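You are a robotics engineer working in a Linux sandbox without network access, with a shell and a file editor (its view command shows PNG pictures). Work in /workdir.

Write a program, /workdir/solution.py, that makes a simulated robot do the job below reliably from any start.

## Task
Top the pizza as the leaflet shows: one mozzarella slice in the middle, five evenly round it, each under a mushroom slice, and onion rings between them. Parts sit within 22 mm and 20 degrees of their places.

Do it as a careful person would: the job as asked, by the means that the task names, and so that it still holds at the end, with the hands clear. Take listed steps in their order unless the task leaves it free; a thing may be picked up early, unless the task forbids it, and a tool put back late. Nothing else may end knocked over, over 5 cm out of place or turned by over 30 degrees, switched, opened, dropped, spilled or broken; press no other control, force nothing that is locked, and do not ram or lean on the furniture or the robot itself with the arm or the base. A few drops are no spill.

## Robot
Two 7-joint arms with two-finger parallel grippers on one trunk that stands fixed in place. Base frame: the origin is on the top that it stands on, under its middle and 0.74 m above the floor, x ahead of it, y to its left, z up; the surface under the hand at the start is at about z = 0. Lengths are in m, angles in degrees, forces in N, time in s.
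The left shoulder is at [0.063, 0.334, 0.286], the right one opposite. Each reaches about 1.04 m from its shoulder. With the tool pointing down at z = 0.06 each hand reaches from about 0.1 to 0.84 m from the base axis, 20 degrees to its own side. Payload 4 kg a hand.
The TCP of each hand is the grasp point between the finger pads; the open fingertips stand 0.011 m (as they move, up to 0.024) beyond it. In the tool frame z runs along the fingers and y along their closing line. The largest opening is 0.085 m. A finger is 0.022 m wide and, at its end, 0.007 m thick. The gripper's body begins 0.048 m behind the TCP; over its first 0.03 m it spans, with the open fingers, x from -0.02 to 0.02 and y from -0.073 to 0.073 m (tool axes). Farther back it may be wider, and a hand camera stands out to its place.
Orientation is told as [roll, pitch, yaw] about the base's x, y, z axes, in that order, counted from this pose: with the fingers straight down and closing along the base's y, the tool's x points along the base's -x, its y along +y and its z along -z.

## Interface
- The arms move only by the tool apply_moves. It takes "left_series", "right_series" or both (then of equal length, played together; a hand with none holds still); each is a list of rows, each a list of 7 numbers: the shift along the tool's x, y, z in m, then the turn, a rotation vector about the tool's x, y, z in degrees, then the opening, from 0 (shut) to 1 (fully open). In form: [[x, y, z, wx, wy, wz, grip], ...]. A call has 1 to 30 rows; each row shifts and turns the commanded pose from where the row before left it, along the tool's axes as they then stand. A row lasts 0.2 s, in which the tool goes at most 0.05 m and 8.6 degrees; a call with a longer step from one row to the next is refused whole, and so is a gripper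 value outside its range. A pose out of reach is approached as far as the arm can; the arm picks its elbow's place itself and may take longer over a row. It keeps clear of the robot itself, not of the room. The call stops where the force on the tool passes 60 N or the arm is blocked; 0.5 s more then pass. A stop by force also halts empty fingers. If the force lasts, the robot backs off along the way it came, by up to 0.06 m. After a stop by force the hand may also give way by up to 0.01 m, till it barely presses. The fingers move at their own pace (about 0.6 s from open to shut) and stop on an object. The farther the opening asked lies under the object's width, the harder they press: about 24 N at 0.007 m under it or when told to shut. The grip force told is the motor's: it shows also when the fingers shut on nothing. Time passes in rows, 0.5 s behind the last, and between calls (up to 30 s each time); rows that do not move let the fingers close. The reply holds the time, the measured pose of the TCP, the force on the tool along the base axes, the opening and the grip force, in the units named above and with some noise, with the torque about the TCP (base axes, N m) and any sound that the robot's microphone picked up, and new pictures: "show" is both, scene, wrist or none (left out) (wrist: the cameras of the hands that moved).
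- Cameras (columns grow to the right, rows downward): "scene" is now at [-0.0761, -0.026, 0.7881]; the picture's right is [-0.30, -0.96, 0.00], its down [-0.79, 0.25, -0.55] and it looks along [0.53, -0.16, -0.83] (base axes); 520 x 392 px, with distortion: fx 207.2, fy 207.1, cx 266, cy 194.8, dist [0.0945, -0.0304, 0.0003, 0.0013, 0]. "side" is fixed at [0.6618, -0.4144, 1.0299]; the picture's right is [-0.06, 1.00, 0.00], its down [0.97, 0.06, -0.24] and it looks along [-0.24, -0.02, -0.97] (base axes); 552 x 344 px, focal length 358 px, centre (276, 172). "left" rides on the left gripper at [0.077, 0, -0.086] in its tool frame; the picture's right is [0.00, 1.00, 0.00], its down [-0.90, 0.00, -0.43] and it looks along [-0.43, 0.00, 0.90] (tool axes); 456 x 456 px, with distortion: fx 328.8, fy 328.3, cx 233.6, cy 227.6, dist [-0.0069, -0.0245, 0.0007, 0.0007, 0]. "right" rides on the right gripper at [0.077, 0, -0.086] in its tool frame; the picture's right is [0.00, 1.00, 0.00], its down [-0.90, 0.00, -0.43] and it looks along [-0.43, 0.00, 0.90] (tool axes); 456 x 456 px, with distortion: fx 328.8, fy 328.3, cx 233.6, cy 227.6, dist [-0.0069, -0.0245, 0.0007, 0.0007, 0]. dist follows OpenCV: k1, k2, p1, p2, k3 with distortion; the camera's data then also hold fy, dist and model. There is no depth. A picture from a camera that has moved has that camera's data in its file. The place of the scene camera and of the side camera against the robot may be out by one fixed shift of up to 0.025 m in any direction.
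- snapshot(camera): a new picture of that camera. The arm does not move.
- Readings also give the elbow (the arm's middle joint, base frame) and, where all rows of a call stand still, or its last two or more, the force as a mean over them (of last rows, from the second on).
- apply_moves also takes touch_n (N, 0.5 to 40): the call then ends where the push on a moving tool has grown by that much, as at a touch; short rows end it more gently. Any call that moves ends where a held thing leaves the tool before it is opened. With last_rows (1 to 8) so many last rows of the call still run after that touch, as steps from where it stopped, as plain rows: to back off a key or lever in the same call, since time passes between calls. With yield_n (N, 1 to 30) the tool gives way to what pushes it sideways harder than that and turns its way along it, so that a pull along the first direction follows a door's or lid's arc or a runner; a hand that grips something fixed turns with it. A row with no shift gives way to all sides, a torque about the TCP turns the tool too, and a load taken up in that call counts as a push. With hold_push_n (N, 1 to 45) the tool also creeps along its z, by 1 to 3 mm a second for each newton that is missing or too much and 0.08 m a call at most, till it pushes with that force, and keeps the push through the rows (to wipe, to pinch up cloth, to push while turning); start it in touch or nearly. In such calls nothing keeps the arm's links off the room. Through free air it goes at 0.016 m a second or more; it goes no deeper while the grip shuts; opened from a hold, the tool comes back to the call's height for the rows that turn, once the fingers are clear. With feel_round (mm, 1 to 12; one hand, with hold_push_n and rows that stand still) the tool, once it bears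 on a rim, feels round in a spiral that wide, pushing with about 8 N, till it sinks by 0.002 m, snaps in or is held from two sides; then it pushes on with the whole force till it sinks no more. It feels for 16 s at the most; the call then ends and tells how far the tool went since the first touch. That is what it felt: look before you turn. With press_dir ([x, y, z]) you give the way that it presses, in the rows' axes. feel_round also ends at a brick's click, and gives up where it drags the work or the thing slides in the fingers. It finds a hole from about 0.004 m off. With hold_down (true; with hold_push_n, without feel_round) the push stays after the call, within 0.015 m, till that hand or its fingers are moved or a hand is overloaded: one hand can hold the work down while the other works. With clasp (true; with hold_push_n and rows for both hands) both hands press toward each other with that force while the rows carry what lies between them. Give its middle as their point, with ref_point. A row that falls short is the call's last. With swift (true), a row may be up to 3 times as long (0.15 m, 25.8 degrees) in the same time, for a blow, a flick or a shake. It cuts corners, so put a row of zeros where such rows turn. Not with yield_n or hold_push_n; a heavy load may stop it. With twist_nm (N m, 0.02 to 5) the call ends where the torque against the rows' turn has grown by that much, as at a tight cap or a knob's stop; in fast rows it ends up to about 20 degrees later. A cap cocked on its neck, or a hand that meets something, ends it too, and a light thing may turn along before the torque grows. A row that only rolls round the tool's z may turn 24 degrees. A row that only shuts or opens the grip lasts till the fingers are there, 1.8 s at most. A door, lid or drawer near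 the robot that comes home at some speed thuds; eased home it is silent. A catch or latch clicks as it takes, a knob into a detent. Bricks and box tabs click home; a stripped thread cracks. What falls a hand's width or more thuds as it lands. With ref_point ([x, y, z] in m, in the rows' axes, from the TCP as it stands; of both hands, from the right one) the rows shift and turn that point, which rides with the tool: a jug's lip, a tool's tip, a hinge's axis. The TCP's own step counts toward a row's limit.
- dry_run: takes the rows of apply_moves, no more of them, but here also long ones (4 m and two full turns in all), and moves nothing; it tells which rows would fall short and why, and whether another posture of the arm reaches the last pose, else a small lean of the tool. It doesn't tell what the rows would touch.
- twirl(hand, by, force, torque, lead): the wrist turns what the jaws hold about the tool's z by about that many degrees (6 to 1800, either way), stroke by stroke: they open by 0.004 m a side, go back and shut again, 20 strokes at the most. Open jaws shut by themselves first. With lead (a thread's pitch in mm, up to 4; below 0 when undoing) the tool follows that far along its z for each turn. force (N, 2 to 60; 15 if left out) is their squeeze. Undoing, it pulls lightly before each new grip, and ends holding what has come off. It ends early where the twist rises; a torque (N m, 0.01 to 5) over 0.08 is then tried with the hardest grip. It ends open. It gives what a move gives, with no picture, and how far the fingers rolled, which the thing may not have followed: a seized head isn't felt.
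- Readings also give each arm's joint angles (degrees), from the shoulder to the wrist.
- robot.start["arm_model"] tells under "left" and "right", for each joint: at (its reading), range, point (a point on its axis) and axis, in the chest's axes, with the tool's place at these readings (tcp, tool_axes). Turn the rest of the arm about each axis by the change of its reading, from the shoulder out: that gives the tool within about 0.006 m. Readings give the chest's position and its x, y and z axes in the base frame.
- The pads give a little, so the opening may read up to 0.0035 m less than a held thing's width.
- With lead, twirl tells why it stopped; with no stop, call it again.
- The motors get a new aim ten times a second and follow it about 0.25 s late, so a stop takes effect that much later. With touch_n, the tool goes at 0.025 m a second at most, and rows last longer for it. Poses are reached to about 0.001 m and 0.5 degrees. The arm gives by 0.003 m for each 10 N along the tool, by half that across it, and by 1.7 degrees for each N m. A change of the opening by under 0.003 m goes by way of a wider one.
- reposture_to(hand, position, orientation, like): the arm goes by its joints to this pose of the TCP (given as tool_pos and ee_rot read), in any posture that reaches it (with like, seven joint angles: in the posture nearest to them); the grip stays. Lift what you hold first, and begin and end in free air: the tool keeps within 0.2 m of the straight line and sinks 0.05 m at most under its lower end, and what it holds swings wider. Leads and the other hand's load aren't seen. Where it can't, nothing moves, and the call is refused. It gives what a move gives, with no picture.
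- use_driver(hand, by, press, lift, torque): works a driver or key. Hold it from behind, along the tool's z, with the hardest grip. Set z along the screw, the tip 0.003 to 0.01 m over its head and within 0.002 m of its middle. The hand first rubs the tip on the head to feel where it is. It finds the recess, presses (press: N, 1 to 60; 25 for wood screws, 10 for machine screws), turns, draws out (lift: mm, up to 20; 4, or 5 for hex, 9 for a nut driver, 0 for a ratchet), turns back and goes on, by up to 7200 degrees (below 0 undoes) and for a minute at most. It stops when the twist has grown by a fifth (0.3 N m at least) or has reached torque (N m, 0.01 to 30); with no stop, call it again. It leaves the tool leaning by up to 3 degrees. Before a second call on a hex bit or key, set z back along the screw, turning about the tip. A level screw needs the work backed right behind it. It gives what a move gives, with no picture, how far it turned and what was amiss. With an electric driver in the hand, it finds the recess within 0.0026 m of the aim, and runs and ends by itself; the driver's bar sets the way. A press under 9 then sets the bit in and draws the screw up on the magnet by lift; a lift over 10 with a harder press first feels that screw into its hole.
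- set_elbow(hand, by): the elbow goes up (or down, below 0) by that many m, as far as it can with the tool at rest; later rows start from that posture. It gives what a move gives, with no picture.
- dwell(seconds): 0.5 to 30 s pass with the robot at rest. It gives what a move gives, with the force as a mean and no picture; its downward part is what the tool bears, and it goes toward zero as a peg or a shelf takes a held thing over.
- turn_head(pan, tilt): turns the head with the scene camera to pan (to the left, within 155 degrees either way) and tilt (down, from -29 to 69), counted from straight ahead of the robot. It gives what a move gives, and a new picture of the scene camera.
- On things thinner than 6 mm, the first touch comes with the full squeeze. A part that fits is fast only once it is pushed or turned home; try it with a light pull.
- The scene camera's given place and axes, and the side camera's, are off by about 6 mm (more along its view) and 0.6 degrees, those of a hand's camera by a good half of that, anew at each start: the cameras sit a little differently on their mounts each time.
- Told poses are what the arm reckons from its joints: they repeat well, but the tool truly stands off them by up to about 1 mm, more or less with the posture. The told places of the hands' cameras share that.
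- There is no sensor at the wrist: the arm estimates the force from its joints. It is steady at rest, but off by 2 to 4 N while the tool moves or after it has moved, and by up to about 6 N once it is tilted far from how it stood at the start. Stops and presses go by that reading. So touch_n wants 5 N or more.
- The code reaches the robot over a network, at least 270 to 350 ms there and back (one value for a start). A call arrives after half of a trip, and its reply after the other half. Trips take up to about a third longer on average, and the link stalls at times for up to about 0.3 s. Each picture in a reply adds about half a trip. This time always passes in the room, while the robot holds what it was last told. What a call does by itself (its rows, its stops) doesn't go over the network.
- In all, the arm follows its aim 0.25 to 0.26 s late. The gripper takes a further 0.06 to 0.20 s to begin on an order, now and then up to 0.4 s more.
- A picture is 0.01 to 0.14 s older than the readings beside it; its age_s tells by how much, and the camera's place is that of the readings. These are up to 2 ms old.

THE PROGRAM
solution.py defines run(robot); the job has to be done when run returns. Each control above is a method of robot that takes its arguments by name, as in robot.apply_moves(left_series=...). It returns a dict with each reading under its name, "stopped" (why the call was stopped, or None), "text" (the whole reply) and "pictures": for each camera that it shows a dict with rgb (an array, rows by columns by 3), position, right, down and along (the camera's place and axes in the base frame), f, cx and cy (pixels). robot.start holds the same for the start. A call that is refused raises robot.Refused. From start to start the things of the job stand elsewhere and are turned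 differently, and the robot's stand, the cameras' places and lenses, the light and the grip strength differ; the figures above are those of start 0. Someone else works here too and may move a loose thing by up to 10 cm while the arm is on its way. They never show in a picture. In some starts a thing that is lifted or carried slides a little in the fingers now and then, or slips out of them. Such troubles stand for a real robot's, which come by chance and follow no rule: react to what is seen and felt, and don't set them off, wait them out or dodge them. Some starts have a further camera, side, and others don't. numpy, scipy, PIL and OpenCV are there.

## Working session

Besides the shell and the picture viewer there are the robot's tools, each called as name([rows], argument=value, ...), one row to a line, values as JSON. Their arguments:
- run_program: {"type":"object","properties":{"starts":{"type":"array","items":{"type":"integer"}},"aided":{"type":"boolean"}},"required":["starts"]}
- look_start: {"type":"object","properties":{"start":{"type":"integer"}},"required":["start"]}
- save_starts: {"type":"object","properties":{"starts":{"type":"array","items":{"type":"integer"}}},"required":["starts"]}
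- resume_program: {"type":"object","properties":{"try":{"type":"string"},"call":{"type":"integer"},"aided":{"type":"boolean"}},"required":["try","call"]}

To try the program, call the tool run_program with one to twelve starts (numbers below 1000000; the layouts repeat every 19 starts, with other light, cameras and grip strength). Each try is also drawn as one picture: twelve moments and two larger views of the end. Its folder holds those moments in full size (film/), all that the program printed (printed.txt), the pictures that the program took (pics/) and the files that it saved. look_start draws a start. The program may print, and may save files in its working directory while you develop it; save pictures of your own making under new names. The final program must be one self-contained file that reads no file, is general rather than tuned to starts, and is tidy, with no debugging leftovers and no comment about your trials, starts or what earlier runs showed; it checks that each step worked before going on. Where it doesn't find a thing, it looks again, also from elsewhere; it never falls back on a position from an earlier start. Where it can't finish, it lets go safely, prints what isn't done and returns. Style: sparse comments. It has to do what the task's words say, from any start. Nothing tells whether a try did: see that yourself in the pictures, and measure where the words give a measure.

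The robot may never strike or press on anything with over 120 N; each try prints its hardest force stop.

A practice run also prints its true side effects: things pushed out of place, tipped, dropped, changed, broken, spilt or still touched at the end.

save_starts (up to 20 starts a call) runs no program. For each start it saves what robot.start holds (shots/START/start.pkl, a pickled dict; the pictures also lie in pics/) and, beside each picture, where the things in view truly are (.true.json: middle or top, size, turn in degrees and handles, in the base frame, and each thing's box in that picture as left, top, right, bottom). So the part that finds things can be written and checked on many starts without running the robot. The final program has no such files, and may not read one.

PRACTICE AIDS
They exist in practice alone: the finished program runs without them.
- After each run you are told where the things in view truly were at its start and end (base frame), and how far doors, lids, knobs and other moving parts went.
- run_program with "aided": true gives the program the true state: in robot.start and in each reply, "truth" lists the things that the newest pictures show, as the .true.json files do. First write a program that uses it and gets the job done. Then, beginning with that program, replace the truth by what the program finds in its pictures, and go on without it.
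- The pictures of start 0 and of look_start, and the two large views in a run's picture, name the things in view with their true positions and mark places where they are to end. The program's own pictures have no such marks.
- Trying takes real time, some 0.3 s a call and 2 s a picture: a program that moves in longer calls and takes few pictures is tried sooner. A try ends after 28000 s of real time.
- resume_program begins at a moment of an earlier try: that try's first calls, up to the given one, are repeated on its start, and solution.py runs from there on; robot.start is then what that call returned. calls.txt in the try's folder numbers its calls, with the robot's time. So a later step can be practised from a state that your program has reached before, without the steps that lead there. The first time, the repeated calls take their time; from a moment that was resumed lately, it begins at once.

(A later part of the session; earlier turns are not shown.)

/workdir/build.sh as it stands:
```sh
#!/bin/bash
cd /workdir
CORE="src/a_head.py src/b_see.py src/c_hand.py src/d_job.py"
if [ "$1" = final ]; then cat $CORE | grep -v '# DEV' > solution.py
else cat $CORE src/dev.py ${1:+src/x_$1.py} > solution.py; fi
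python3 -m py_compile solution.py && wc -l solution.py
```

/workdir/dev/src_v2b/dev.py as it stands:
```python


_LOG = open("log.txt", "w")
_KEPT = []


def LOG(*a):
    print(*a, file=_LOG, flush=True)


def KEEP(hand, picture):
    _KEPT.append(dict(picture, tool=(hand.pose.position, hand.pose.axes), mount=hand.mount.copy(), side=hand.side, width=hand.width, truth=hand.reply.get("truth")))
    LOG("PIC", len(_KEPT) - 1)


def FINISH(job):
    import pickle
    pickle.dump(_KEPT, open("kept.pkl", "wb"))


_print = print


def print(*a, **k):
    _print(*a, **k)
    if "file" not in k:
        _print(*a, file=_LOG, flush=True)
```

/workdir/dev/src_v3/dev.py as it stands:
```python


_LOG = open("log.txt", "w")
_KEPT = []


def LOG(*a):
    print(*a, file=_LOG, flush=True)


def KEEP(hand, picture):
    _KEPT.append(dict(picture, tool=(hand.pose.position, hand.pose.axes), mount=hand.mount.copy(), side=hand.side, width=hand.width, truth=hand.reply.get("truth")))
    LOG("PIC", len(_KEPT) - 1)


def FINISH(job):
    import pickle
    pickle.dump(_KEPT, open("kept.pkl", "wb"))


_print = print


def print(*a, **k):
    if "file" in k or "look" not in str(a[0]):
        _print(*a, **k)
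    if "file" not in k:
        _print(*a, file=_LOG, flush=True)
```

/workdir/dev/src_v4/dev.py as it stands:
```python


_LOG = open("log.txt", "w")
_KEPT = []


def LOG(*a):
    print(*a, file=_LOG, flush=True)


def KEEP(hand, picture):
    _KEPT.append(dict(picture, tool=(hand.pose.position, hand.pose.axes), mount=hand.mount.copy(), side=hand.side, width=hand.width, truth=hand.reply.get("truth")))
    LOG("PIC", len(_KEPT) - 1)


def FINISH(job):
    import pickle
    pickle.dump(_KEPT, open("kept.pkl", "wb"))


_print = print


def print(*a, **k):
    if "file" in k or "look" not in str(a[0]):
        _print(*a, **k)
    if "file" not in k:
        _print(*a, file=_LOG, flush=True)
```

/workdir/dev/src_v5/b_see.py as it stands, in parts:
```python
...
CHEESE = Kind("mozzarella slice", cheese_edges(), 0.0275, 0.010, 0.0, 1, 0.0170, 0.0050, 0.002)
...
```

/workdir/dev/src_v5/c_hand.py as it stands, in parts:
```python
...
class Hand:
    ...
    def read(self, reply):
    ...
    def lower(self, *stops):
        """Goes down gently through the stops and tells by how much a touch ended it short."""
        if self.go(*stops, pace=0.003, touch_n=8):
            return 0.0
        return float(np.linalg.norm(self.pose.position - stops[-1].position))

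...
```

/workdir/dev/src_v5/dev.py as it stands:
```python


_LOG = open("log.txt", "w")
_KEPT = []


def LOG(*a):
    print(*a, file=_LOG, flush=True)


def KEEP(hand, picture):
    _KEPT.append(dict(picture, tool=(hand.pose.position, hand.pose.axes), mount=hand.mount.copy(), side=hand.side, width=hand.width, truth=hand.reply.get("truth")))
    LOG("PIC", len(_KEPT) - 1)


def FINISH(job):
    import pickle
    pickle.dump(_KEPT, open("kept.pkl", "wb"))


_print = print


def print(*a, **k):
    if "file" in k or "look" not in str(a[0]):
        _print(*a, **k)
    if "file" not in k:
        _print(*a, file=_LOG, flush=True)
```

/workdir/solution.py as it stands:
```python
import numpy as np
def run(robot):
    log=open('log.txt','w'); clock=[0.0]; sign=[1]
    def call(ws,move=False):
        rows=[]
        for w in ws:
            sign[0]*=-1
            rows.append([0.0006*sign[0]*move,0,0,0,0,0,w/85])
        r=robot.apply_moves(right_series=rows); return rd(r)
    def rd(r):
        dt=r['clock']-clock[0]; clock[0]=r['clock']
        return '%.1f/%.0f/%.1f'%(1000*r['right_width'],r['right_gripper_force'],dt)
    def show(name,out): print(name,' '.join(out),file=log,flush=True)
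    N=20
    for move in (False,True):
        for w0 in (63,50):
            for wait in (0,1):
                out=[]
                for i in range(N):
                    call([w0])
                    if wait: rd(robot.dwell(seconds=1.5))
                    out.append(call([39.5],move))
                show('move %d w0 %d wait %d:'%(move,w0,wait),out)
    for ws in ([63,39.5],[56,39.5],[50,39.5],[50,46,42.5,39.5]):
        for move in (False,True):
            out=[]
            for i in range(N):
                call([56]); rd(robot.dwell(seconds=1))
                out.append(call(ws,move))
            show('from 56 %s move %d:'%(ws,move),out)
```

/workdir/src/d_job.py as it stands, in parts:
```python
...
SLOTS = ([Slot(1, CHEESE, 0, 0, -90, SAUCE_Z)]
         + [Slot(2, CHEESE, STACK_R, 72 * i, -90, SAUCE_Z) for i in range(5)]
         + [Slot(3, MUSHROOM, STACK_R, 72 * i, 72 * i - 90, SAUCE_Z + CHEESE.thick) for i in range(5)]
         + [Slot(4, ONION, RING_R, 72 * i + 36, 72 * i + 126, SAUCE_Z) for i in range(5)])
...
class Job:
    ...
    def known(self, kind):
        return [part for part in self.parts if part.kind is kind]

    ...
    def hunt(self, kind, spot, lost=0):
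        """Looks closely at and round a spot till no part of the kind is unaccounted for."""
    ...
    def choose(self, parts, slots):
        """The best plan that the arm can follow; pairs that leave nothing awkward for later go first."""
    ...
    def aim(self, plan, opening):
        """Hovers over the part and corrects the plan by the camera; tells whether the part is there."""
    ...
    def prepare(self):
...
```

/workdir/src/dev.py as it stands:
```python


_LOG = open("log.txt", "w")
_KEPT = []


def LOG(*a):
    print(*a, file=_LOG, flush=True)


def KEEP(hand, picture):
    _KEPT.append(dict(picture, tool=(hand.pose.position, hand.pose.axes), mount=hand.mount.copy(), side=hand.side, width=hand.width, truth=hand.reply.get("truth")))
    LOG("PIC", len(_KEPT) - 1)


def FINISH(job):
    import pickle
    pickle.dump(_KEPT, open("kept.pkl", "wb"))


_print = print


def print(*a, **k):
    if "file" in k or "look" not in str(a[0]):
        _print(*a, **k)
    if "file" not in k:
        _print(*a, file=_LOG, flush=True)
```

run_program(starts=[118,102], aided=true)

```text
start 118: the program ran to its end; ended at 1386 s after 880 calls; force stops 0; side effects: none; picture: runs/034_start118/film.png
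truly, at the start (base frame, m): pizza base middle [0.417, -0.247, 0.008], turned -45.0 degrees; mozzarella slice middle [0.117, -0.116, 0.017], turned 159.0 degrees; mozzarella slice middle [0.183, -0.174, 0.017], turned -134.0 degrees; mozzarella slice middle [0.177, -0.048, 0.017], turned -67.0 degrees; mozzarella slice middle [0.243, -0.106, 0.017], turned 0.0 degrees; mozzarella slice middle [0.236, 0.019, 0.017], turned 67.0 degrees; mozzarella slice middle [0.302, -0.039, 0.017], turned 134.0 degrees; mushroom slice middle [0.491, -0.473, 0.017], turned 155.0 degrees; mushroom slice middle [0.538, -0.521, 0.017], turned -138.0 degrees; mushroom slice middle [0.586, -0.57, 0.017], turned -71.0 degrees; mushroom slice middle [0.542, -0.423, 0.017], turned -4.0 degrees; mushroom slice middle [0.59, -0.471, 0.017], turned 63.0 degrees; onion ring middle [0.593, -0.372, 0.017], turned 155.0 degrees; onion ring middle [0.641, -0.42, 0.017], turned -138.0 degrees; onion ring middle [0.689, -0.468, 0.017], turned -71.0 degrees; onion ring middle [0.643, -0.321, 0.017], turned -4.0 degrees
truly, at the end (base frame, m): pizza base middle [0.417, -0.247, 0.008], turned -45.0 degrees; mozzarella slice middle [0.117, -0.116, 0.017], turned 159.0 degrees; mozzarella slice middle [0.183, -0.174, 0.017], turned -134.0 degrees; mozzarella slice middle [0.177, -0.048, 0.017], turned -67.0 degrees; mozzarella slice middle [0.243, -0.106, 0.017], turned 0.0 degrees; mozzarella slice middle [0.236, 0.019, 0.017], turned 67.0 degrees; mozzarella slice middle [0.302, -0.039, 0.017], turned 134.0 degrees; mushroom slice middle [0.491, -0.473, 0.017], turned 155.0 degrees; mushroom slice middle [0.538, -0.521, 0.017], turned -138.0 degrees; mushroom slice middle [0.586, -0.57, 0.017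], turned -71.0 degrees; mushroom slice middle [0.542, -0.423, 0.017], turned -4.0 degrees; mushroom slice middle [0.59, -0.471, 0.017], turned 63.0 degrees; onion ring middle [0.593, -0.372, 0.017], turned 155.0 degrees; onion ring middle [0.641, -0.42, 0.017], turned -138.0 degrees; onion ring middle [0.689, -0.468, 0.017], turned -71.0 degrees; onion ring middle [0.643, -0.321, 0.017], turned -4.0 degrees

start 102: the program ran to its end; ended at 1400 s after 880 calls; force stops 0; side effects: none; picture: runs/034_start102/film.png
truly, at the start (base frame, m): pizza base middle [0.341, 0.032, 0.008], turned -90.0 degrees; mozzarella slice middle [0.257, 0.349, 0.017], turned 115.0 degrees; mozzarella slice middle [0.264, 0.261, 0.017], turned -178.0 degrees; mozzarella slice middle [0.347, 0.356, 0.017], turned -111.0 degrees; mozzarella slice middle [0.354, 0.269, 0.017], turned -44.0 degrees; mozzarella slice middle [0.436, 0.364, 0.017], turned 23.0 degrees; mozzarella slice middle [0.444, 0.276, 0.017], turned 90.0 degrees; mushroom slice middle [0.263, -0.182, 0.017], turned 110.0 degrees; mushroom slice middle [0.262, -0.249, 0.017], turned 177.0 degrees; mushroom slice middle [0.262, -0.318, 0.017], turned -116.0 degrees; mushroom slice middle [0.334, -0.182, 0.017], turned -49.0 degrees; mushroom slice middle [0.334, -0.25, 0.017], turned 18.0 degrees; onion ring middle [0.406, -0.182, 0.017], turned 110.0 degrees; onion ring middle [0.406, -0.25, 0.017], turned 177.0 degrees; onion ring middle [0.406, -0.318, 0.017], turned -116.0 degrees; onion ring middle [0.478, -0.182, 0.017], turned -49.0 degrees
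truly, at the end (base frame, m): pizza base middle [0.341, 0.032, 0.008], turned -90.0 degrees; mozzarella slice middle [0.257, 0.349, 0.017], turned 115.0 degrees; mozzarella slice middle [0.264, 0.261, 0.017], turned -178.0 degrees; mozzarella slice middle [0.347, 0.356, 0.017], turned -111.0 degrees; mozzarella slice middle [0.354, 0.269, 0.017], turned -44.0 degrees; mozzarella slice middle [0.436, 0.364, 0.017], turned 23.0 degrees; mozzarella slice middle [0.444, 0.276, 0.017], turned 90.0 degrees; mushroom slice middle [0.263, -0.182, 0.017], turned 110.0 degrees; mushroom slice middle [0.262, -0.249, 0.017], turned 177.0 degrees; mushroom slice middle [0.262, -0.318, 0.017], turned -116.0 degrees; mushroom slice middle [0.334, -0.182, 0.017], turned -49.0 degrees; mushroom slice middle [0.334, -0.25, 0.017], turned 18.0 degrees; onion ring middle [0.406, -0.182, 0.017], turned 110.0 degrees; onion ring middle [0.406, -0.25, 0.017], turned 177.0 degrees; onion ring middle [0.406, -0.318, 0.017], turned -116.0 degrees; onion ring middle [0.478, -0.182, 0.017], turned -49.0 degrees
```

```bash
cd /workdir; cat runs/034_start118/log.txt; echo; cat runs/034_start102/log.txt | cut -c1-200
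```

```text
move 0 w0 63 wait 0: 39.2/0/1.4 39.2/0/1.5 39.2/0/1.4 39.2/0/1.4 39.2/0/1.2 39.2/0/1.4 39.2/0/1.4 39.2/0/1.2 39.2/0/1.4 39.2/0/1.2 39.2/0/1.2 39.2/0/1.5 39.2/0/1.2 39.2/0/1.2 39.2/0/1.4 39.2/0/1.2 39.2/0/1.2 39.2/0/1.4 39.2/0/1.4 39.2/0/1.5
move 0 w0 63 wait 1: 39.2/0/1.4 39.2/0/1.4 39.2/0/1.2 39.2/0/1.4 39.2/0/1.2 39.2/0/1.2 39.2/0/1.2 39.2/0/1.5 39.2/0/1.4 39.2/0/1.4 39.2/0/1.5 39.2/0/1.4 39.2/0/1.2 39.2/0/1.3 39.2/0/1.4 39.2/0/1.5 39.2/0/1.2 39.2/0/1.4 39.2/0/1.4 39.2/0/1.2
move 0 w0 50 wait 0: 39.2/0/1.3 39.2/0/1.4 39.2/0/1.2 39.2/0/1.2 39.2/0/1.3 39.2/0/1.2 39.2/0/1.2 39.2/0/1.2 39.2/0/1.4 39.2/0/1.2 39.2/0/1.4 39.2/0/1.2 39.2/0/1.4 39.2/0/1.3 39.2/0/1.2 39.2/0/1.2 39.2/0/1.2 39.2/0/1.2 39.2/0/1.2 39.2/0/1.3
move 0 w0 50 wait 1: 39.2/0/1.2 39.2/0/1.3 39.2/0/1.2 39.2/0/1.2 39.2/0/1.2 39.2/0/1.3 39.2/0/1.3 39.2/0/1.2 39.2/0/1.3 39.2/0/1.2 39.2/0/1.2 39.2/0/1.4 39.2/0/1.2 39.2/0/1.3 39.2/0/1.4 39.2/0/1.4 39.2/0/1.3 39.2/0/1.4 39.2/0/1.2 39.2/0/1.3
move 1 w0 63 wait 0: 39.2/0/1.4 39.2/0/1.2 39.2/0/1.4 39.2/0/1.4 39.2/0/1.2 39.2/0/1.4 39.2/0/1.5 39.2/0/1.2 39.2/0/1.4 39.2/0/1.5 39.2/0/1.4 39.2/0/1.5 39.2/0/1.2 39.2/0/1.2 39.2/0/1.2 39.2/0/1.4 39.2/0/1.4 39.2/0/1.9 39.2/0/1.4 39.2/0/1.5
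move 1 w0 63 wait 1: 39.2/0/1.4 39.2/0/1.4 39.2/0/1.2 39.2/0/1.2 39.2/0/1.4 39.2/0/1.2 39.2/0/1.4 39.2/0/1.2 39.2/0/1.3 39.2/0/1.4 39.5/0/1.2 39.5/0/1.4 39.5/0/1.2 39.5/0/1.5 39.5/0/1.3 39.5/0/1.4 39.5/0/1.4 39.5/0/1.2 39.5/0/1.5 39.5/0/1.4
move 1 w0 50 wait 0: 39.5/0/1.3 39.5/0/1.2 39.5/0/1.4 39.5/0/1.2 39.5/0/1.3 39.5/0/1.2 39.5/0/1.2 39.5/0/1.3 39.5/0/1.2 39.5/0/1.3 39.5/0/1.2 39.5/0/1.2 39.5/0/1.2 39.5/0/1.2 39.5/0/1.2 39.5/0/1.4 39.5/0/1.2 39.5/0/1.3 39.5/0/1.4 39.5/0/1.2
move 1 w0 50 wait 1: 39.5/0/1.2 39.5/0/1.3 39.5/0/1.4 39.5/0/1.3 39.5/0/1.2 39.5/0/1.2 39.5/0/1.3 39.5/0/1.6 39.5/0/1.2 39.5/0/1.2 39.5/0/1.4 39.5/0/1.2 39.5/0/1.2 39.5/0/1.2 39.5/0/1.3 39.5/0/1.2 39.5/0/1.2 39.5/0/1.3 39.5/0/1.4 39.5/0/1.2
from 56 [63, 39.5] move 0: 39.5/0/1.6 39.5/0/1.8 39.2/0/1.6 39.2/0/1.9 39.2/0/1.8 39.2/0/1.8 39.2/0/2.1 39.2/0/1.8 39.2/0/1.6 39.2/0/1.7 39.2/0/1.8 39.2/0/2.0 39.2/0/2.0 39.2/0/1.8 39.2/0/1.6 39.2/0/1.8 39.2/0/1.8 39.2/0/1.7 39.9/0/1.7 39.9/0/1.8
from 56 [63, 39.5] move 1: 39.9/0/1.7 39.9/0/2.3 39.9/0/1.8 39.9/0/1.9 39.9/0/1.6 39.9/0/1.7 39.9/0/1.9 39.9/0/1.7 39.9/0/1.9 39.2/0/1.9 39.9/0/1.9 39.2/0/1.8 39.2/0/1.7 39.2/0/2.0 39.2/0/1.6 39.2/0/1.6 39.5/0/1.6 39.5/0/2.1 39.5/0/1.8 39.5/0/1.6
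from 56 [56, 39.5] move 0: 39.5/0/1.7 39.5/0/1.5 39.5/0/1.6 39.5/0/1.4 39.5/0/1.4 39.5/0/1.6 39.5/0/1.4 39.5/0/1.7 39.5/0/1.4 39.5/0/1.4 39.5/0/1.4 39.5/0/1.6 39.5/0/1.6 39.5/0/1.4 39.5/0/1.6 39.5/0/1.4 39.5/0/1.4 39.5/0/1.6 39.5/0/1.6 39.5/0/1.4
from 56 [56, 39.5] move 1: 39.5/0/1.6 39.5/0/1.4 39.5/0/1.5 39.5/0/1.6 39.5/0/1.4 39.5/0/1.5 39.5/0/1.6 39.5/0/1.4 39.5/0/1.4 39.5/0/1.6 39.5/0/1.4 39.5/0/1.7 39.5/0/1.4 39.5/0/1.4 39.5/0/1.6 39.5/0/1.4 39.5/0/1.6 39.5/0/1.4 39.5/0/1.6 39.5/0/1.6
from 56 [50, 39.5] move 0: 39.5/0/1.6 39.5/0/1.6 39.2/0/1.6 39.2/0/1.6 39.2/0/1.6 39.2/0/1.4 40.3/0/1.6 39.2/0/1.6 39.2/0/1.5 39.2/0/1.7 39.2/0/1.6 39.2/0/1.6 39.9/0/1.4 39.9/0/2.2 39.9/0/1.4 39.2/0/1.6 39.2/0/1.6 39.2/0/1.4 39.2/0/1.7 39.2/0/1.6
from 56 [50, 39.5] move 1: 39.2/0/1.4 39.2/0/1.6 39.2/0/1.6 39.2/0/1.5 40.3/0/1.6 39.2/0/1.5 39.2/0/1.8 39.2/0/1.7 39.5/0/2.0 39.5/0/1.4 39.9/0/1.4 39.5/0/1.7 39.5/0/1.6 39.9/0/1.4 39.9/0/1.7 39.5/0/1.6 39.5/0/1.4 39.5/0/1.7 39.5/0/1.6 39.5/0/1.6
from 56 [50, 46, 42.5, 39.5] move 0: 39.5/0/1.8 39.5/0/1.8 39.5/0/1.8 39.2/0/1.8 39.2/0/2.4 39.9/0/2.4 39.2/0/2.7 39.9/0/1.9 39.5/0/2.3 39.5/0/2.6 39.2/0/1.8 39.5/0/1.9 39.2/0/1.8 39.2/0/1.8 39.5/0/2.3 39.2/0/1.8 39.2/0/2.0 39.2/0/1.9 39.5/0/2.6 39.5/0/1.8
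from 56 [50, 46, 42.5, 39.5] move 1: 39.2/0/1.9 39.2/0/2.6 39.2/0/2.3 39.2/0/1.8 39.2/0/2.1 39.9/0/2.5 39.9/0/2.0 39.9/0/1.9 39.5/0/2.6 39.5/0/1.8 39.2/0/2.0 39.2/0/1.8 39.9/0/2.6 39.5/0/2.0 39.5/0/1.9 39.5/0/1.9 39.5/0/1.8 39.2/0/1.8 39.2/0/2.3 39.2/0/2.2

move 0 w0 63 wait 0: 39.3/0/1.5 39.3/0/1.2 39.3/0/1.2 39.3/0/1.4 39.3/0/1.2 39.3/0/1.3 39.3/0/1.5 39.3/0/1.5 39.3/0/1.4 39.3/0/1.4 39.3/0/1.4 39.3/0/1.4 39.3/0/1.4 39.3/0/1.4 39.3/0/1.4 39.3/0/1.4 39.
move 0 w0 63 wait 1: 39.3/0/1.4 40.0/0/1.3 39.3/0/1.4 39.3/0/1.3 40.0/0/1.5 40.0/0/1.5 40.0/0/1.5 40.0/0/1.4 40.0/0/1.5 40.0/0/1.4 40.0/0/1.3 39.3/0/1.4 39.3/0/1.2 40.0/0/1.2 40.0/0/1.2 40.0/0/1.5 40.
move 0 w0 50 wait 0: 40.0/0/1.2 40.0/0/1.3 40.0/0/1.2 40.0/0/1.2 40.0/0/1.4 40.0/0/1.4 40.0/0/1.3 40.0/0/1.2 40.0/0/1.3 40.0/0/1.3 40.0/0/1.3 40.0/0/1.3 40.0/0/1.3 40.0/0/1.2 40.0/0/1.2 40.0/0/1.3 40.
move 0 w0 50 wait 1: 40.0/0/1.4 40.0/0/1.3 40.0/0/1.2 40.0/0/1.3 40.0/0/1.2 40.0/0/1.3 40.0/0/1.2 40.0/0/1.3 40.0/0/1.3 40.0/0/1.4 40.0/0/1.2 40.0/0/1.3 40.0/0/1.5 40.0/0/1.4 40.0/0/1.2 40.0/0/1.3 40.
move 1 w0 63 wait 0: 40.0/0/1.4 40.0/0/1.2 40.0/0/1.4 40.0/0/1.2 40.0/0/1.4 40.0/0/1.5 40.0/0/1.4 40.0/0/1.4 40.0/0/1.3 40.0/0/1.4 40.0/0/1.5 40.0/0/1.5 40.0/0/1.3 40.0/0/1.3 40.0/0/1.5 40.0/0/1.5 40.
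move 1 w0 63 wait 1: 40.0/0/1.4 40.0/0/1.3 40.0/0/1.4 40.0/0/1.3 40.0/0/1.5 40.0/0/1.4 40.0/0/1.3 40.0/0/1.4 40.0/0/1.5 40.0/0/1.4 40.0/0/1.5 40.0/0/1.4 40.0/0/1.5 40.0/0/1.4 40.0/0/1.3 40.0/0/1.4 40.
move 1 w0 50 wait 0: 40.0/0/1.3 40.0/0/1.5 40.0/0/1.2 40.0/0/1.3 40.0/0/1.4 40.0/0/1.3 40.0/0/1.2 40.0/0/1.2 40.0/0/1.2 40.0/0/1.2 40.0/0/1.2 40.0/0/1.2 40.0/0/1.2 40.0/0/1.4 40.0/0/1.2 40.0/0/1.7 40.
move 1 w0 50 wait 1: 40.0/0/1.2 40.0/0/1.3 40.0/0/1.2 40.0/0/1.3 40.0/0/1.3 40.0/0/1.2 40.0/0/1.3 40.0/0/1.6 40.0/0/1.3 40.0/0/1.3 40.0/0/1.2 40.0/0/1.3 40.0/0/1.4 40.0/0/1.3 40.0/0/1.3 40.0/0/1.2 40.
from 56 [63, 39.5] move 0: 40.0/0/1.9 39.5/0/1.8 39.3/0/1.9 39.3/0/1.8 39.3/0/1.7 39.3/0/1.9 39.3/0/1.7 39.3/0/1.8 39.3/0/1.7 39.3/0/1.8 40.0/0/1.7 40.0/0/1.8 40.0/0/1.9 40.0/0/1.6 40.0/0/1.9 40.0/0/1
from 56 [63, 39.5] move 1: 40.0/0/1.9 39.5/0/1.6 39.5/0/1.8 39.5/0/2.0 39.5/0/1.8 39.5/0/1.8 39.5/0/1.9 39.5/0/2.0 39.5/0/1.8 39.3/0/1.8 39.3/0/1.6 39.3/0/1.7 40.0/0/1.7 40.0/0/1.8 40.0/0/1.8 40.0/0/1
from 56 [56, 39.5] move 0: 39.3/0/1.6 39.3/0/1.5 39.3/0/1.4 39.3/0/1.6 39.3/0/1.7 39.3/0/1.4 39.3/0/1.4 39.3/0/1.8 39.3/0/1.5 39.3/0/1.6 39.3/0/1.5 39.3/0/1.4 39.3/0/1.5 39.3/0/1.4 39.3/0/2.0 39.3/0/1
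from 56 [56, 39.5] move 1: 39.3/0/1.5 39.3/0/1.4 39.3/0/1.5 39.3/0/1.6 39.3/0/1.7 39.3/0/1.4 39.3/0/1.6 39.3/0/1.6 39.3/0/1.5 39.3/0/1.8 39.3/0/1.5 39.3/0/1.4 39.3/0/1.6 39.3/0/1.5 39.3/0/1.5 39.3/0/1
from 56 [50, 39.5] move 0: 39.3/0/1.5 39.3/0/1.6 39.3/0/1.4 39.3/0/1.7 39.5/0/1.4 39.5/0/1.7 39.5/0/1.5 39.5/0/1.7 39.5/0/1.9 39.5/0/1.7 39.5/0/1.6 39.5/0/1.7 40.0/0/1.8 40.0/0/2.0 40.0/0/1.7 40.0/0/1
from 56 [50, 39.5] move 1: 40.0/0/2.0 40.0/0/1.6 40.0/0/1.8 39.3/0/1.7 39.3/0/1.5 39.3/0/1.7 39.5/0/1.6 39.5/0/1.5 39.5/0/1.6 39.5/0/1.4 39.5/0/1.6 39.5/0/1.6 39.5/0/1.5 39.5/0/1.6 39.5/0/1.5 39.5/0/1
from 56 [50, 46, 42.5, 39.5] move 0: 39.3/0/1.9 40.0/0/1.8 39.3/0/1.9 39.5/0/1.8 40.0/0/1.9 39.3/0/2.0 39.5/0/1.8 40.0/0/1.9 39.5/0/1.9 40.0/0/1.9 39.3/0/1.8 39.5/0/1.8 39.3/0/1.9 39.5/0/2.4 39.3/0/1.
from 56 [50, 46, 42.5, 39.5] move 1: 40.0/0/1.8 40.0/0/2.1 39.5/0/1.9 40.0/0/1.9 39.3/0/1.9 39.5/0/1.8 39.3/0/2.3 39.5/0/1.9 40.0/0/1.8 39.5/0/2.6 40.0/0/2.0 40.0/0/2.5 39.3/0/1.9 39.5/0/1.8 39.5/0/2.
```

```bash
cd /workdir && cat > src/x_probe.py <<'E'


def run(robot):
    job = Job(robot)
    job.prepare()
    for _ in range(3):
        plan = job.choose(job.known(CHEESE), SLOTS[:1])
        if job.aim(plan, 0.07):
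            break
        job.hunt(CHEESE, plan.part.top)
    hand = plan.hand
    hand.lower(plan.pick)
    idle = job.hands[hand is job.hands[0]]
    clock, sign = [0.0], [1]

    def rd(r):
        dt = r["clock"] - clock[0]; clock[0] = r["clock"]
        return "%.1f/%2.0f/%.1f" % (1000 * r[hand.side + "_width"], r[hand.side + "_gripper_force"], dt)

    def call(ws, move=False):
        args = {hand.side + "_series": [[0.0] * 6 + [w / 85] for w in ws]}
        if move:
            rows = []
            for w in ws:
                sign[0] *= -1
                rows.append([0, 0, 0.01 * sign[0], 0, 0, 0, 1.0])
            args[idle.side + "_series"] = rows
        r = robot.apply_moves(**args)
        clock.append(r["text"])
        return rd(r)

    for asked in (53.2, 52.6, 52.0, 51.4, 50.8, 50.0):
        for n in (0, 0, 0, 0, 1, 1, 2, 2, 3, 3, 4, 4):
            w0 = 64 + 0.37 * len(clock) % 6
            a = call([w0])
            LOG("PROBE asked %.1f n %d from %.1f" % (asked, n, w0), a, "|", call([asked] * max(n, 1), n > 0), rd(robot.dwell(seconds=0.5)), rd(robot.dwell(seconds=0.5)))
    LOG(clock[-1])
E
./build.sh probe
```

```text
1464 solution.py
```

run_program(starts=[118], aided=true)

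```text
start 118: the program ran to its end; ended at 439 s after 304 calls; force stops 0; side effects: topping cheese4 is still touched; picture: runs/035_start118/film.png
truly, at the start (base frame, m): pizza base middle [0.417, -0.247, 0.008], turned -45.0 degrees; mozzarella slice middle [0.117, -0.116, 0.017], turned 159.0 degrees; mozzarella slice middle [0.183, -0.174, 0.017], turned -134.0 degrees; mozzarella slice middle [0.177, -0.048, 0.017], turned -67.0 degrees; mozzarella slice middle [0.243, -0.106, 0.017], turned 0.0 degrees; mozzarella slice middle [0.236, 0.019, 0.017], turned 67.0 degrees; mozzarella slice middle [0.302, -0.039, 0.017], turned 134.0 degrees; mushroom slice middle [0.491, -0.473, 0.017], turned 155.0 degrees; mushroom slice middle [0.538, -0.521, 0.017], turned -138.0 degrees; mushroom slice middle [0.586, -0.57, 0.017], turned -71.0 degrees; mushroom slice middle [0.542, -0.423, 0.017], turned -4.0 degrees; mushroom slice middle [0.59, -0.471, 0.017], turned 63.0 degrees; onion ring middle [0.593, -0.372, 0.017], turned 155.0 degrees; onion ring middle [0.641, -0.42, 0.017], turned -138.0 degrees; onion ring middle [0.689, -0.468, 0.017], turned -71.0 degrees; onion ring middle [0.643, -0.321, 0.017], turned -4.0 degrees
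truly, at the end (base frame, m): pizza base middle [0.417, -0.247, 0.008], turned -45.0 degrees; mozzarella slice middle [0.117, -0.116, 0.017], turned 159.0 degrees; mozzarella slice middle [0.183, -0.174, 0.017], turned -134.0 degrees; mozzarella slice middle [0.177, -0.048, 0.017], turned -67.0 degrees; mozzarella slice middle [0.242, -0.107, 0.017], turned 2.0 degrees; mozzarella slice middle [0.236, 0.019, 0.017], turned 67.0 degrees; mozzarella slice middle [0.302, -0.039, 0.017], turned 134.0 degrees; mushroom slice middle [0.491, -0.473, 0.017], turned 155.0 degrees; mushroom slice middle [0.538, -0.521, 0.017], turned -138.0 degrees; mushroom slice middle [0.586, -0.57, 0.017], turned -71.0 degrees; mushroom slice middle [0.542, -0.423, 0.017], turned -4.0 degrees; mushroom slice middle [0.59, -0.471, 0.017], turned 63.0 degrees; onion ring middle [0.593, -0.372, 0.017], turned 155.0 degrees; onion ring middle [0.641, -0.42, 0.017], turned -138.0 degrees; onion ring middle [0.689, -0.468, 0.017], turned -71.0 degrees; onion ring middle [0.643, -0.321, 0.017], turned -4.0 degrees
```

```bash
cd /workdir; grep PROBE runs/035_start118/log.txt | cut -c7-; tail -22 runs/035_start118/log.txt | grep -v PROBE | cut -c1-200
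```

```text
asked 53.2 n 0 from 64.4 64.0/ 0/55.1 | 53.6/ 2/1.2 53.6/ 1/1.3 53.6/ 1/1.4
asked 53.2 n 0 from 65.1 65.5/ 0/1.2 | 53.6/ 0/1.2 53.6/ 0/1.3 53.6/ 1/1.4
asked 53.2 n 0 from 65.8 65.5/ 0/1.2 | 53.6/ 0/1.4 53.6/ 0/1.3 53.6/ 0/1.3
asked 53.2 n 0 from 66.6 66.8/ 0/1.3 | 53.6/ 0/1.4 53.6/ 0/1.3 53.6/ 0/1.4
asked 53.2 n 1 from 67.3 67.5/ 0/1.2 | 53.6/ 0/1.5 53.6/ 0/1.3 53.6/ 0/1.3
asked 53.2 n 1 from 68.1 68.9/ 0/1.3 | 53.6/ 0/1.5 53.6/ 0/1.3 53.6/ 0/1.3
asked 53.2 n 2 from 68.8 68.9/ 0/1.3 | 53.6/ 0/1.2 53.6/ 0/1.3 53.6/ 0/1.3
asked 53.2 n 2 from 69.5 69.6/ 0/1.3 | 53.6/ 0/1.2 53.6/ 0/1.3 53.6/ 0/1.3
asked 53.2 n 3 from 64.3 64.8/ 0/1.2 | 53.6/ 0/1.5 53.6/ 0/1.3 53.6/ 0/1.3
asked 53.2 n 3 from 65.0 65.5/ 0/1.2 | 53.6/ 0/1.4 53.6/ 0/1.4 53.6/ 0/1.3
asked 53.2 n 4 from 65.8 65.5/ 0/1.2 | 53.6/ 0/1.6 53.6/ 0/1.4 53.6/ 0/1.4
asked 53.2 n 4 from 66.5 66.8/ 0/1.2 | 53.6/ 0/1.6 53.6/ 0/1.3 53.6/ 0/1.3
asked 52.6 n 0 from 67.2 67.5/ 0/1.3 | 53.6/ 3/1.2 53.6/ 3/1.3 53.6/ 2/1.3
asked 52.6 n 0 from 68.0 68.3/ 0/1.4 | 53.6/ 3/1.4 53.6/ 4/1.3 53.6/ 4/1.4
asked 52.6 n 0 from 68.7 69.3/ 0/1.2 | 53.6/ 1/1.4 53.6/ 1/1.3 53.6/ 1/1.4
asked 52.6 n 0 from 69.5 69.6/ 0/1.2 | 53.6/ 3/1.2 53.6/ 3/1.3 53.6/ 3/1.3
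asked 52.6 n 1 from 64.2 64.4/ 0/1.3 | 53.6/ 1/1.0 53.6/ 1/1.3 53.6/ 1/1.3
asked 52.6 n 1 from 65.0 65.5/ 0/1.4 | 53.6/ 3/1.6 53.6/ 3/1.3 53.6/ 3/1.3
asked 52.6 n 2 from 65.7 66.5/ 0/1.4 | 53.6/ 1/1.2 53.6/ 1/1.4 53.6/ 1/1.3
asked 52.6 n 2 from 66.4 66.5/ 0/1.4 | 53.6/ 4/1.2 53.6/ 3/1.3 53.6/ 4/1.4
asked 52.6 n 3 from 67.2 67.2/ 0/1.4 | 53.6/ 1/1.5 53.6/ 1/1.3 53.6/ 1/1.3
asked 52.6 n 3 from 67.9 68.3/ 0/1.2 | 53.6/ 3/1.4 53.6/ 3/1.3 53.6/ 3/1.3
asked 52.6 n 4 from 68.7 69.3/ 0/1.3 | 53.6/ 2/1.6 53.6/ 2/1.4 53.6/ 1/1.3
asked 52.6 n 4 from 69.4 69.6/ 0/1.2 | 53.6/ 3/1.6 53.6/ 4/1.4 53.6/ 3/1.3
asked 52.0 n 0 from 64.1 64.4/ 0/1.2 | 52.8/39/1.2 53.2/10/1.3 53.2/18/1.3
asked 52.0 n 0 from 64.9 65.5/ 0/1.1 | 53.6/ 4/2.1 53.6/ 4/1.4 53.6/ 4/1.3
asked 52.0 n 0 from 65.6 66.1/ 0/1.4 | 52.8/39/1.4 53.6/ 4/1.4 53.6/ 5/1.3
asked 52.0 n 0 from 66.3 67.2/ 0/1.2 | 53.6/ 4/1.2 53.6/ 4/1.3 53.6/ 4/1.3
asked 52.0 n 1 from 67.1 67.2/ 0/1.3 | 53.6/ 4/1.5 53.6/ 4/1.3 53.6/ 5/1.3
asked 52.0 n 1 from 67.8 67.9/ 0/1.4 | 53.6/ 4/1.6 53.6/ 4/1.3 53.6/ 4/1.3
asked 52.0 n 2 from 68.6 69.3/ 0/1.4 | 53.6/ 5/1.3 53.6/ 4/1.3 53.6/ 4/1.3
asked 52.0 n 2 from 69.3 69.3/ 0/1.2 | 53.6/ 4/1.3 53.6/ 4/1.3 53.6/ 4/1.3
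asked 52.0 n 3 from 64.0 64.0/ 0/1.2 | 53.6/ 5/1.4 53.6/ 4/1.4 53.6/ 4/1.3
asked 52.0 n 3 from 64.8 65.1/ 0/1.2 | 53.6/ 4/1.4 53.6/ 4/1.3 53.6/ 4/1.4
asked 52.0 n 4 from 65.5 66.1/ 0/1.2 | 53.6/ 4/1.6 53.6/ 4/1.3 53.6/ 4/1.3
asked 52.0 n 4 from 66.3 66.1/ 0/1.3 | 53.6/ 4/1.6 53.6/ 4/1.3 53.6/ 4/1.3
asked 51.4 n 0 from 67.0 67.2/ 0/1.3 | 53.2/ 7/1.2 53.2/ 7/1.3 53.2/ 7/1.3
asked 51.4 n 0 from 67.8 67.5/ 0/1.3 | 53.2/10/1.2 53.2/10/1.3 53.2/10/1.3
asked 51.4 n 0 from 68.5 68.3/ 0/1.3 | 53.2/10/1.2 53.2/ 9/1.3 53.2/ 9/1.3
asked 51.4 n 0 from 69.2 69.6/ 0/1.4 | 53.2/10/1.2 53.2/11/1.4 53.2/10/1.3
asked 51.4 n 1 from 70.0 70.3/ 0/1.4 | 53.2/ 6/1.6 53.2/ 6/1.3 53.2/ 6/1.3
asked 51.4 n 1 from 64.7 64.8/ 0/1.3 | 53.2/10/1.5 53.2/10/1.3 53.2/10/1.3
asked 51.4 n 2 from 65.5 65.5/ 0/1.2 | 53.2/10/1.3 53.2/10/1.3 53.2/10/1.3
asked 51.4 n 2 from 66.2 66.5/ 0/1.4 | 53.2/10/1.2 53.2/10/1.4 53.2/10/1.3
asked 51.4 n 3 from 66.9 67.5/ 0/1.4 | 53.2/17/1.5 53.2/ 9/1.3 53.2/10/1.3
asked 51.4 n 3 from 67.7 67.5/ 0/1.2 | 53.2/ 9/1.9 53.2/10/1.4 53.2/10/1.3
asked 51.4 n 4 from 68.4 68.9/ 0/1.4 | 53.2/11/1.6 53.2/10/1.3 53.2/10/1.4
asked 51.4 n 4 from 69.2 69.6/ 0/1.2 | 53.2/ 6/1.6 53.2/ 6/1.3 53.2/ 6/1.4
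asked 50.8 n 0 from 69.9 70.0/ 0/1.2 | 53.2/12/1.2 53.2/12/1.3 53.2/11/1.4
asked 50.8 n 0 from 64.6 64.4/ 0/1.2 | 53.2/11/1.2 53.2/10/1.3 53.2/11/1.4
asked 50.8 n 0 from 65.4 65.5/ 0/1.2 | 53.2/ 9/1.2 53.2/ 9/1.3 53.2/ 9/1.3
asked 50.8 n 0 from 66.1 66.8/ 0/1.2 | 53.2/ 8/1.3 53.2/ 9/1.3 53.2/ 8/1.3
asked 50.8 n 1 from 66.8 66.8/ 0/1.2 | 53.2/ 9/1.6 53.2/ 8/1.3 53.2/ 8/1.3
asked 50.8 n 1 from 67.6 67.5/ 0/1.4 | 53.2/ 8/1.6 53.2/ 8/1.3 53.2/ 8/1.3
asked 50.8 n 2 from 68.3 68.3/ 0/1.6 | 53.2/ 9/1.3 53.2/ 9/1.3 53.2/ 9/1.3
asked 50.8 n 2 from 69.1 69.6/ 0/1.2 | 53.2/ 8/1.3 53.2/ 8/1.3 53.2/ 8/1.3
asked 50.8 n 3 from 69.8 69.6/ 0/1.4 | 53.2/ 9/1.5 53.2/ 9/1.3 53.2/ 9/1.3
asked 50.8 n 3 from 64.5 64.8/ 0/1.2 | 53.2/ 9/1.4 53.2/ 8/1.3 53.2/ 9/1.4
asked 50.8 n 4 from 65.3 65.5/ 0/1.2 | 53.2/ 8/1.6 53.2/ 9/1.3 53.2/ 9/1.3
asked 50.8 n 4 from 66.0 66.8/ 0/1.3 | 53.2/ 8/1.6 53.2/ 8/1.3 53.2/ 9/1.3
asked 50.0 n 0 from 66.8 66.8/ 0/1.3 | 53.2/17/1.4 53.2/17/1.3 53.2/18/1.3
asked 50.0 n 0 from 67.5 67.9/ 0/1.4 | 53.2/15/1.5 53.2/15/1.3 53.2/15/1.3
asked 50.0 n 0 from 68.2 67.9/ 0/1.4 | 53.2/15/1.3 53.2/15/1.3 53.2/16/1.4
asked 50.0 n 0 from 69.0 69.3/ 0/1.2 | 53.2/14/1.4 53.2/14/1.3 53.2/14/1.4
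asked 50.0 n 1 from 69.7 70.0/ 0/1.2 | 53.2/15/1.0 53.2/15/1.3 53.2/15/1.3
asked 50.0 n 1 from 64.5 65.1/ 0/1.7 | 53.2/15/1.6 53.2/15/1.3 53.2/15/1.3
asked 50.0 n 2 from 65.2 66.1/ 0/1.4 | 53.2/15/1.3 53.2/14/1.3 53.2/15/1.3
asked 50.0 n 2 from 66.0 66.1/ 0/1.7 | 52.8/16/1.2 52.8/16/1.4 52.8/15/1.3
asked 50.0 n 3 from 66.7 67.2/ 0/1.2 | 53.2/14/1.9 53.2/13/1.3 53.2/14/1.4
asked 50.0 n 3 from 67.4 67.2/ 0/1.2 | 52.8/14/1.4 52.8/14/1.3 52.8/14/1.4
asked 50.0 n 4 from 68.2 67.9/ 0/1.6 | 53.2/15/1.6 53.2/15/1.3 53.2/15/1.4
asked 50.0 n 4 from 68.9 69.3/ 0/1.4 | 52.8/16/1.7 52.8/17/1.3 52.8/17/1.3
clock: 436.6
left_tool_pos: [0.3096, 0.162, 0.2601]
left_ee_rot: [0.0, -8.3, 145.0]
left_force: [-1.3, -0.1, 1.8]
left_ft_torque: [-0.17, -0.19, 0.15]
left_width: 0.0851
left_gripper_force: 0.1
left_joint angles: [18.8, 9.3, -17.4, 106.7, 2.8, 72.8, -2.2]
left_elbow: [0.124, 0.314, 0.7011]
right_tool_pos: [0.2413, -0.1075, 0.0345]
right_ee_rot: [0.2, 0.2, -131.3]
right_force: [-4.5, 1.3, -3.1]
right_ft_torque: [0.08, -0.79, -0.23]
right_width: 0.0528
right_gripper_force: 16.5
right_joint angles: [33.0, 32.9, -23.6, 135.5, 43.9, 18.6, -46.7]
right_elbow: [0.2531, -0.2121, 0.6408]
left joints allow a turn about the tool's z of: [250.0, -180.0]
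right joints allow a turn about the tool's z of: [250.0, -260.0]
chest position: [-0.0, 0.0001, 0.2858]
chest axes: [[1.0, 0.0, 0.0], [0.0, 1.0, 0.0], [0.0, 0.0, 1.0]]
head pan, tilt: [-25.5, 58.5]
```

```bash
cd /workdir && cat runs/006_start0/solution.py | tail -32 | cut -c1-200; python3 - <<'E'
s=open('/workdir/src/x_probe.py').read()
i=s.index('    for asked in (53.2')
s=s[:i]+'''    rng = np.random.default_rng(1)
    for rep in range(12):
        for asked in rng.permutation(np.arange(51.2, 53.15, 0.1)):
            w0 = rng.uniform(60, 68)
            a = call([w0])
            LOG("PROBE asked %.1f from %.1f" % (asked, w0), a, "|", call([float(asked)]), rd(robot.dwell(seconds=0.5)))
'''
open('/workdir/src/x_probe.py','w').write(s)
E
./build.sh probe
```

```text
            if rep['stopped']: print('STOP',rep['stopped']);break
        return rep
    def hold(s,grip,n=1,**k):
        s.grip=grip
        rep=s.r.apply_moves(**{s.side+'_series':[[0,0,0,0,0,0,grip]]*n},**k);s.read(rep);return rep
    def pr(s,tag=''):
        r=s.rep;d=s.side
        print(tag,r['clock'],r[d+'_tool_pos'],r[d+'_ee_rot'],'F',r[d+'_force'],'w',r[d+'_width'],'gf',r[d+'_gripper_force'],'q',r[d+'_joint angles'])
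def run(robot):
    L=Arm(robot,'left');R=Arm(robot,'right')
    pics={}
    def keep(name,A,rep):
        p=rep['pictures'][A.side];p['tp']=A.p.copy();p['tR']=A.R.copy();p['w']=rep[A.side+'_width'];pics[name]=p
    def test(A,name,x,y,yaw,wopen,z,w,n=6):
        A.go([x,y,0.07],rot(yaw),wopen/85)
        A.go([x,y,z],rot(yaw),step=0.015);A.pr()
        keep(name+'_0',A,A.hold(A.grip,2,show='wrist'))
        for i in range(n):
            t=A.rep['clock']
            rep=A.hold(w/85,1);s='%s %.1f dt %.1f w %.4f f %.1f'%(name,w,rep['clock']-t,rep[A.side+'_width'],rep[A.side+'_gripper_force'])
            rep=robot.dwell(seconds=1.0);print(s,'  dwell',rep[A.side+'_width'],rep[A.side+'_gripper_force'])
            A.hold(wopen/85,1)
        keep(name+'_1',A,A.hold(A.grip,2,show='wrist'))
        A.go([x,y,0.07],rot(yaw))
    z=0.012+0.002+0.0218
    R.go([0.5,-0.55,0.15],rot())
    test(R,'a',0.569,-0.559,157-90,56,z,43.2)
    test(R,'b',0.618,-0.606,-136+90,56,z,42.6)
    test(R,'c',0.667,-0.653,-69+90,56,z,42.0)
    test(R,'d',0.618,-0.508,-2+90,56,z,41.0,3)
    test(R,'e',0.668,-0.554,65-90,56,z,39,2)
    pickle.dump(pics,open('pics.pkl','wb'))
1464 solution.py
```

run_program(starts=[118,102], aided=true)

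```text
start 118: the program ran to its end; ended at 1004 s after 736 calls; force stops 0; side effects: topping cheese4 is still touched; picture: runs/036_start118/film.png
truly, at the start (base frame, m): pizza base middle [0.417, -0.247, 0.008], turned -45.0 degrees; mozzarella slice middle [0.117, -0.116, 0.017], turned 159.0 degrees; mozzarella slice middle [0.183, -0.174, 0.017], turned -134.0 degrees; mozzarella slice middle [0.177, -0.048, 0.017], turned -67.0 degrees; mozzarella slice middle [0.243, -0.106, 0.017], turned 0.0 degrees; mozzarella slice middle [0.236, 0.019, 0.017], turned 67.0 degrees; mozzarella slice middle [0.302, -0.039, 0.017], turned 134.0 degrees; mushroom slice middle [0.491, -0.473, 0.017], turned 155.0 degrees; mushroom slice middle [0.538, -0.521, 0.017], turned -138.0 degrees; mushroom slice middle [0.586, -0.57, 0.017], turned -71.0 degrees; mushroom slice middle [0.542, -0.423, 0.017], turned -4.0 degrees; mushroom slice middle [0.59, -0.471, 0.017], turned 63.0 degrees; onion ring middle [0.593, -0.372, 0.017], turned 155.0 degrees; onion ring middle [0.641, -0.42, 0.017], turned -138.0 degrees; onion ring middle [0.689, -0.468, 0.017], turned -71.0 degrees; onion ring middle [0.643, -0.321, 0.017], turned -4.0 degrees
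truly, at the end (base frame, m): pizza base middle [0.417, -0.247, 0.008], turned -45.0 degrees; mozzarella slice middle [0.117, -0.116, 0.017], turned 159.0 degrees; mozzarella slice middle [0.183, -0.174, 0.017], turned -134.0 degrees; mozzarella slice middle [0.177, -0.048, 0.017], turned -67.0 degrees; mozzarella slice middle [0.243, -0.107, 0.017], turned 6.0 degrees; mozzarella slice middle [0.236, 0.019, 0.017], turned 67.0 degrees; mozzarella slice middle [0.302, -0.039, 0.017], turned 134.0 degrees; mushroom slice middle [0.491, -0.473, 0.017], turned 155.0 degrees; mushroom slice middle [0.538, -0.521, 0.017], turned -138.0 degrees; mushroom slice middle [0.586, -0.57, 0.017], turned -71.0 degrees; mushroom slice middle [0.542, -0.423, 0.017], turned -4.0 degrees; mushroom slice middle [0.59, -0.471, 0.017], turned 63.0 degrees; onion ring middle [0.593, -0.372, 0.017], turned 155.0 degrees; onion ring middle [0.641, -0.42, 0.017], turned -138.0 degrees; onion ring middle [0.689, -0.468, 0.017], turned -71.0 degrees; onion ring middle [0.643, -0.321, 0.017], turned -4.0 degrees

start 102: the program ran to its end; ended at 1024 s after 741 calls; force stops 0; side effects: topping cheese4 is still touched; picture: runs/036_start102/film.png
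truly, at the start (base frame, m): pizza base middle [0.341, 0.032, 0.008], turned -90.0 degrees; mozzarella slice middle [0.257, 0.349, 0.017], turned 115.0 degrees; mozzarella slice middle [0.264, 0.261, 0.017], turned -178.0 degrees; mozzarella slice middle [0.347, 0.356, 0.017], turned -111.0 degrees; mozzarella slice middle [0.354, 0.269, 0.017], turned -44.0 degrees; mozzarella slice middle [0.436, 0.364, 0.017], turned 23.0 degrees; mozzarella slice middle [0.444, 0.276, 0.017], turned 90.0 degrees; mushroom slice middle [0.263, -0.182, 0.017], turned 110.0 degrees; mushroom slice middle [0.262, -0.249, 0.017], turned 177.0 degrees; mushroom slice middle [0.262, -0.318, 0.017], turned -116.0 degrees; mushroom slice middle [0.334, -0.182, 0.017], turned -49.0 degrees; mushroom slice middle [0.334, -0.25, 0.017], turned 18.0 degrees; onion ring middle [0.406, -0.182, 0.017], turned 110.0 degrees; onion ring middle [0.406, -0.25, 0.017], turned 177.0 degrees; onion ring middle [0.406, -0.318, 0.017], turned -116.0 degrees; onion ring middle [0.478, -0.182, 0.017], turned -49.0 degrees
truly, at the end (base frame, m): pizza base middle [0.341, 0.032, 0.008], turned -90.0 degrees; mozzarella slice middle [0.257, 0.349, 0.017], turned 115.0 degrees; mozzarella slice middle [0.264, 0.261, 0.017], turned -178.0 degrees; mozzarella slice middle [0.347, 0.356, 0.017], turned -111.0 degrees; mozzarella slice middle [0.353, 0.27, 0.017], turned -47.0 degrees; mozzarella slice middle [0.436, 0.364, 0.017], turned 23.0 degrees; mozzarella slice middle [0.444, 0.276, 0.017], turned 90.0 degrees; mushroom slice middle [0.263, -0.182, 0.017], turned 110.0 degrees; mushroom slice middle [0.262, -0.249, 0.017], turned 177.0 degrees; mushroom slice middle [0.262, -0.318, 0.017],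 turned -116.0 degrees; mushroom slice middle [0.334, -0.182, 0.017], turned -49.0 degrees; mushroom slice middle [0.334, -0.25, 0.017], turned 18.0 degrees; onion ring middle [0.406, -0.182, 0.017], turned 110.0 degrees; onion ring middle [0.406, -0.25, 0.017], turned 177.0 degrees; onion ring middle [0.406, -0.318, 0.017], turned -116.0 degrees; onion ring middle [0.478, -0.182, 0.017], turned -49.0 degrees
```

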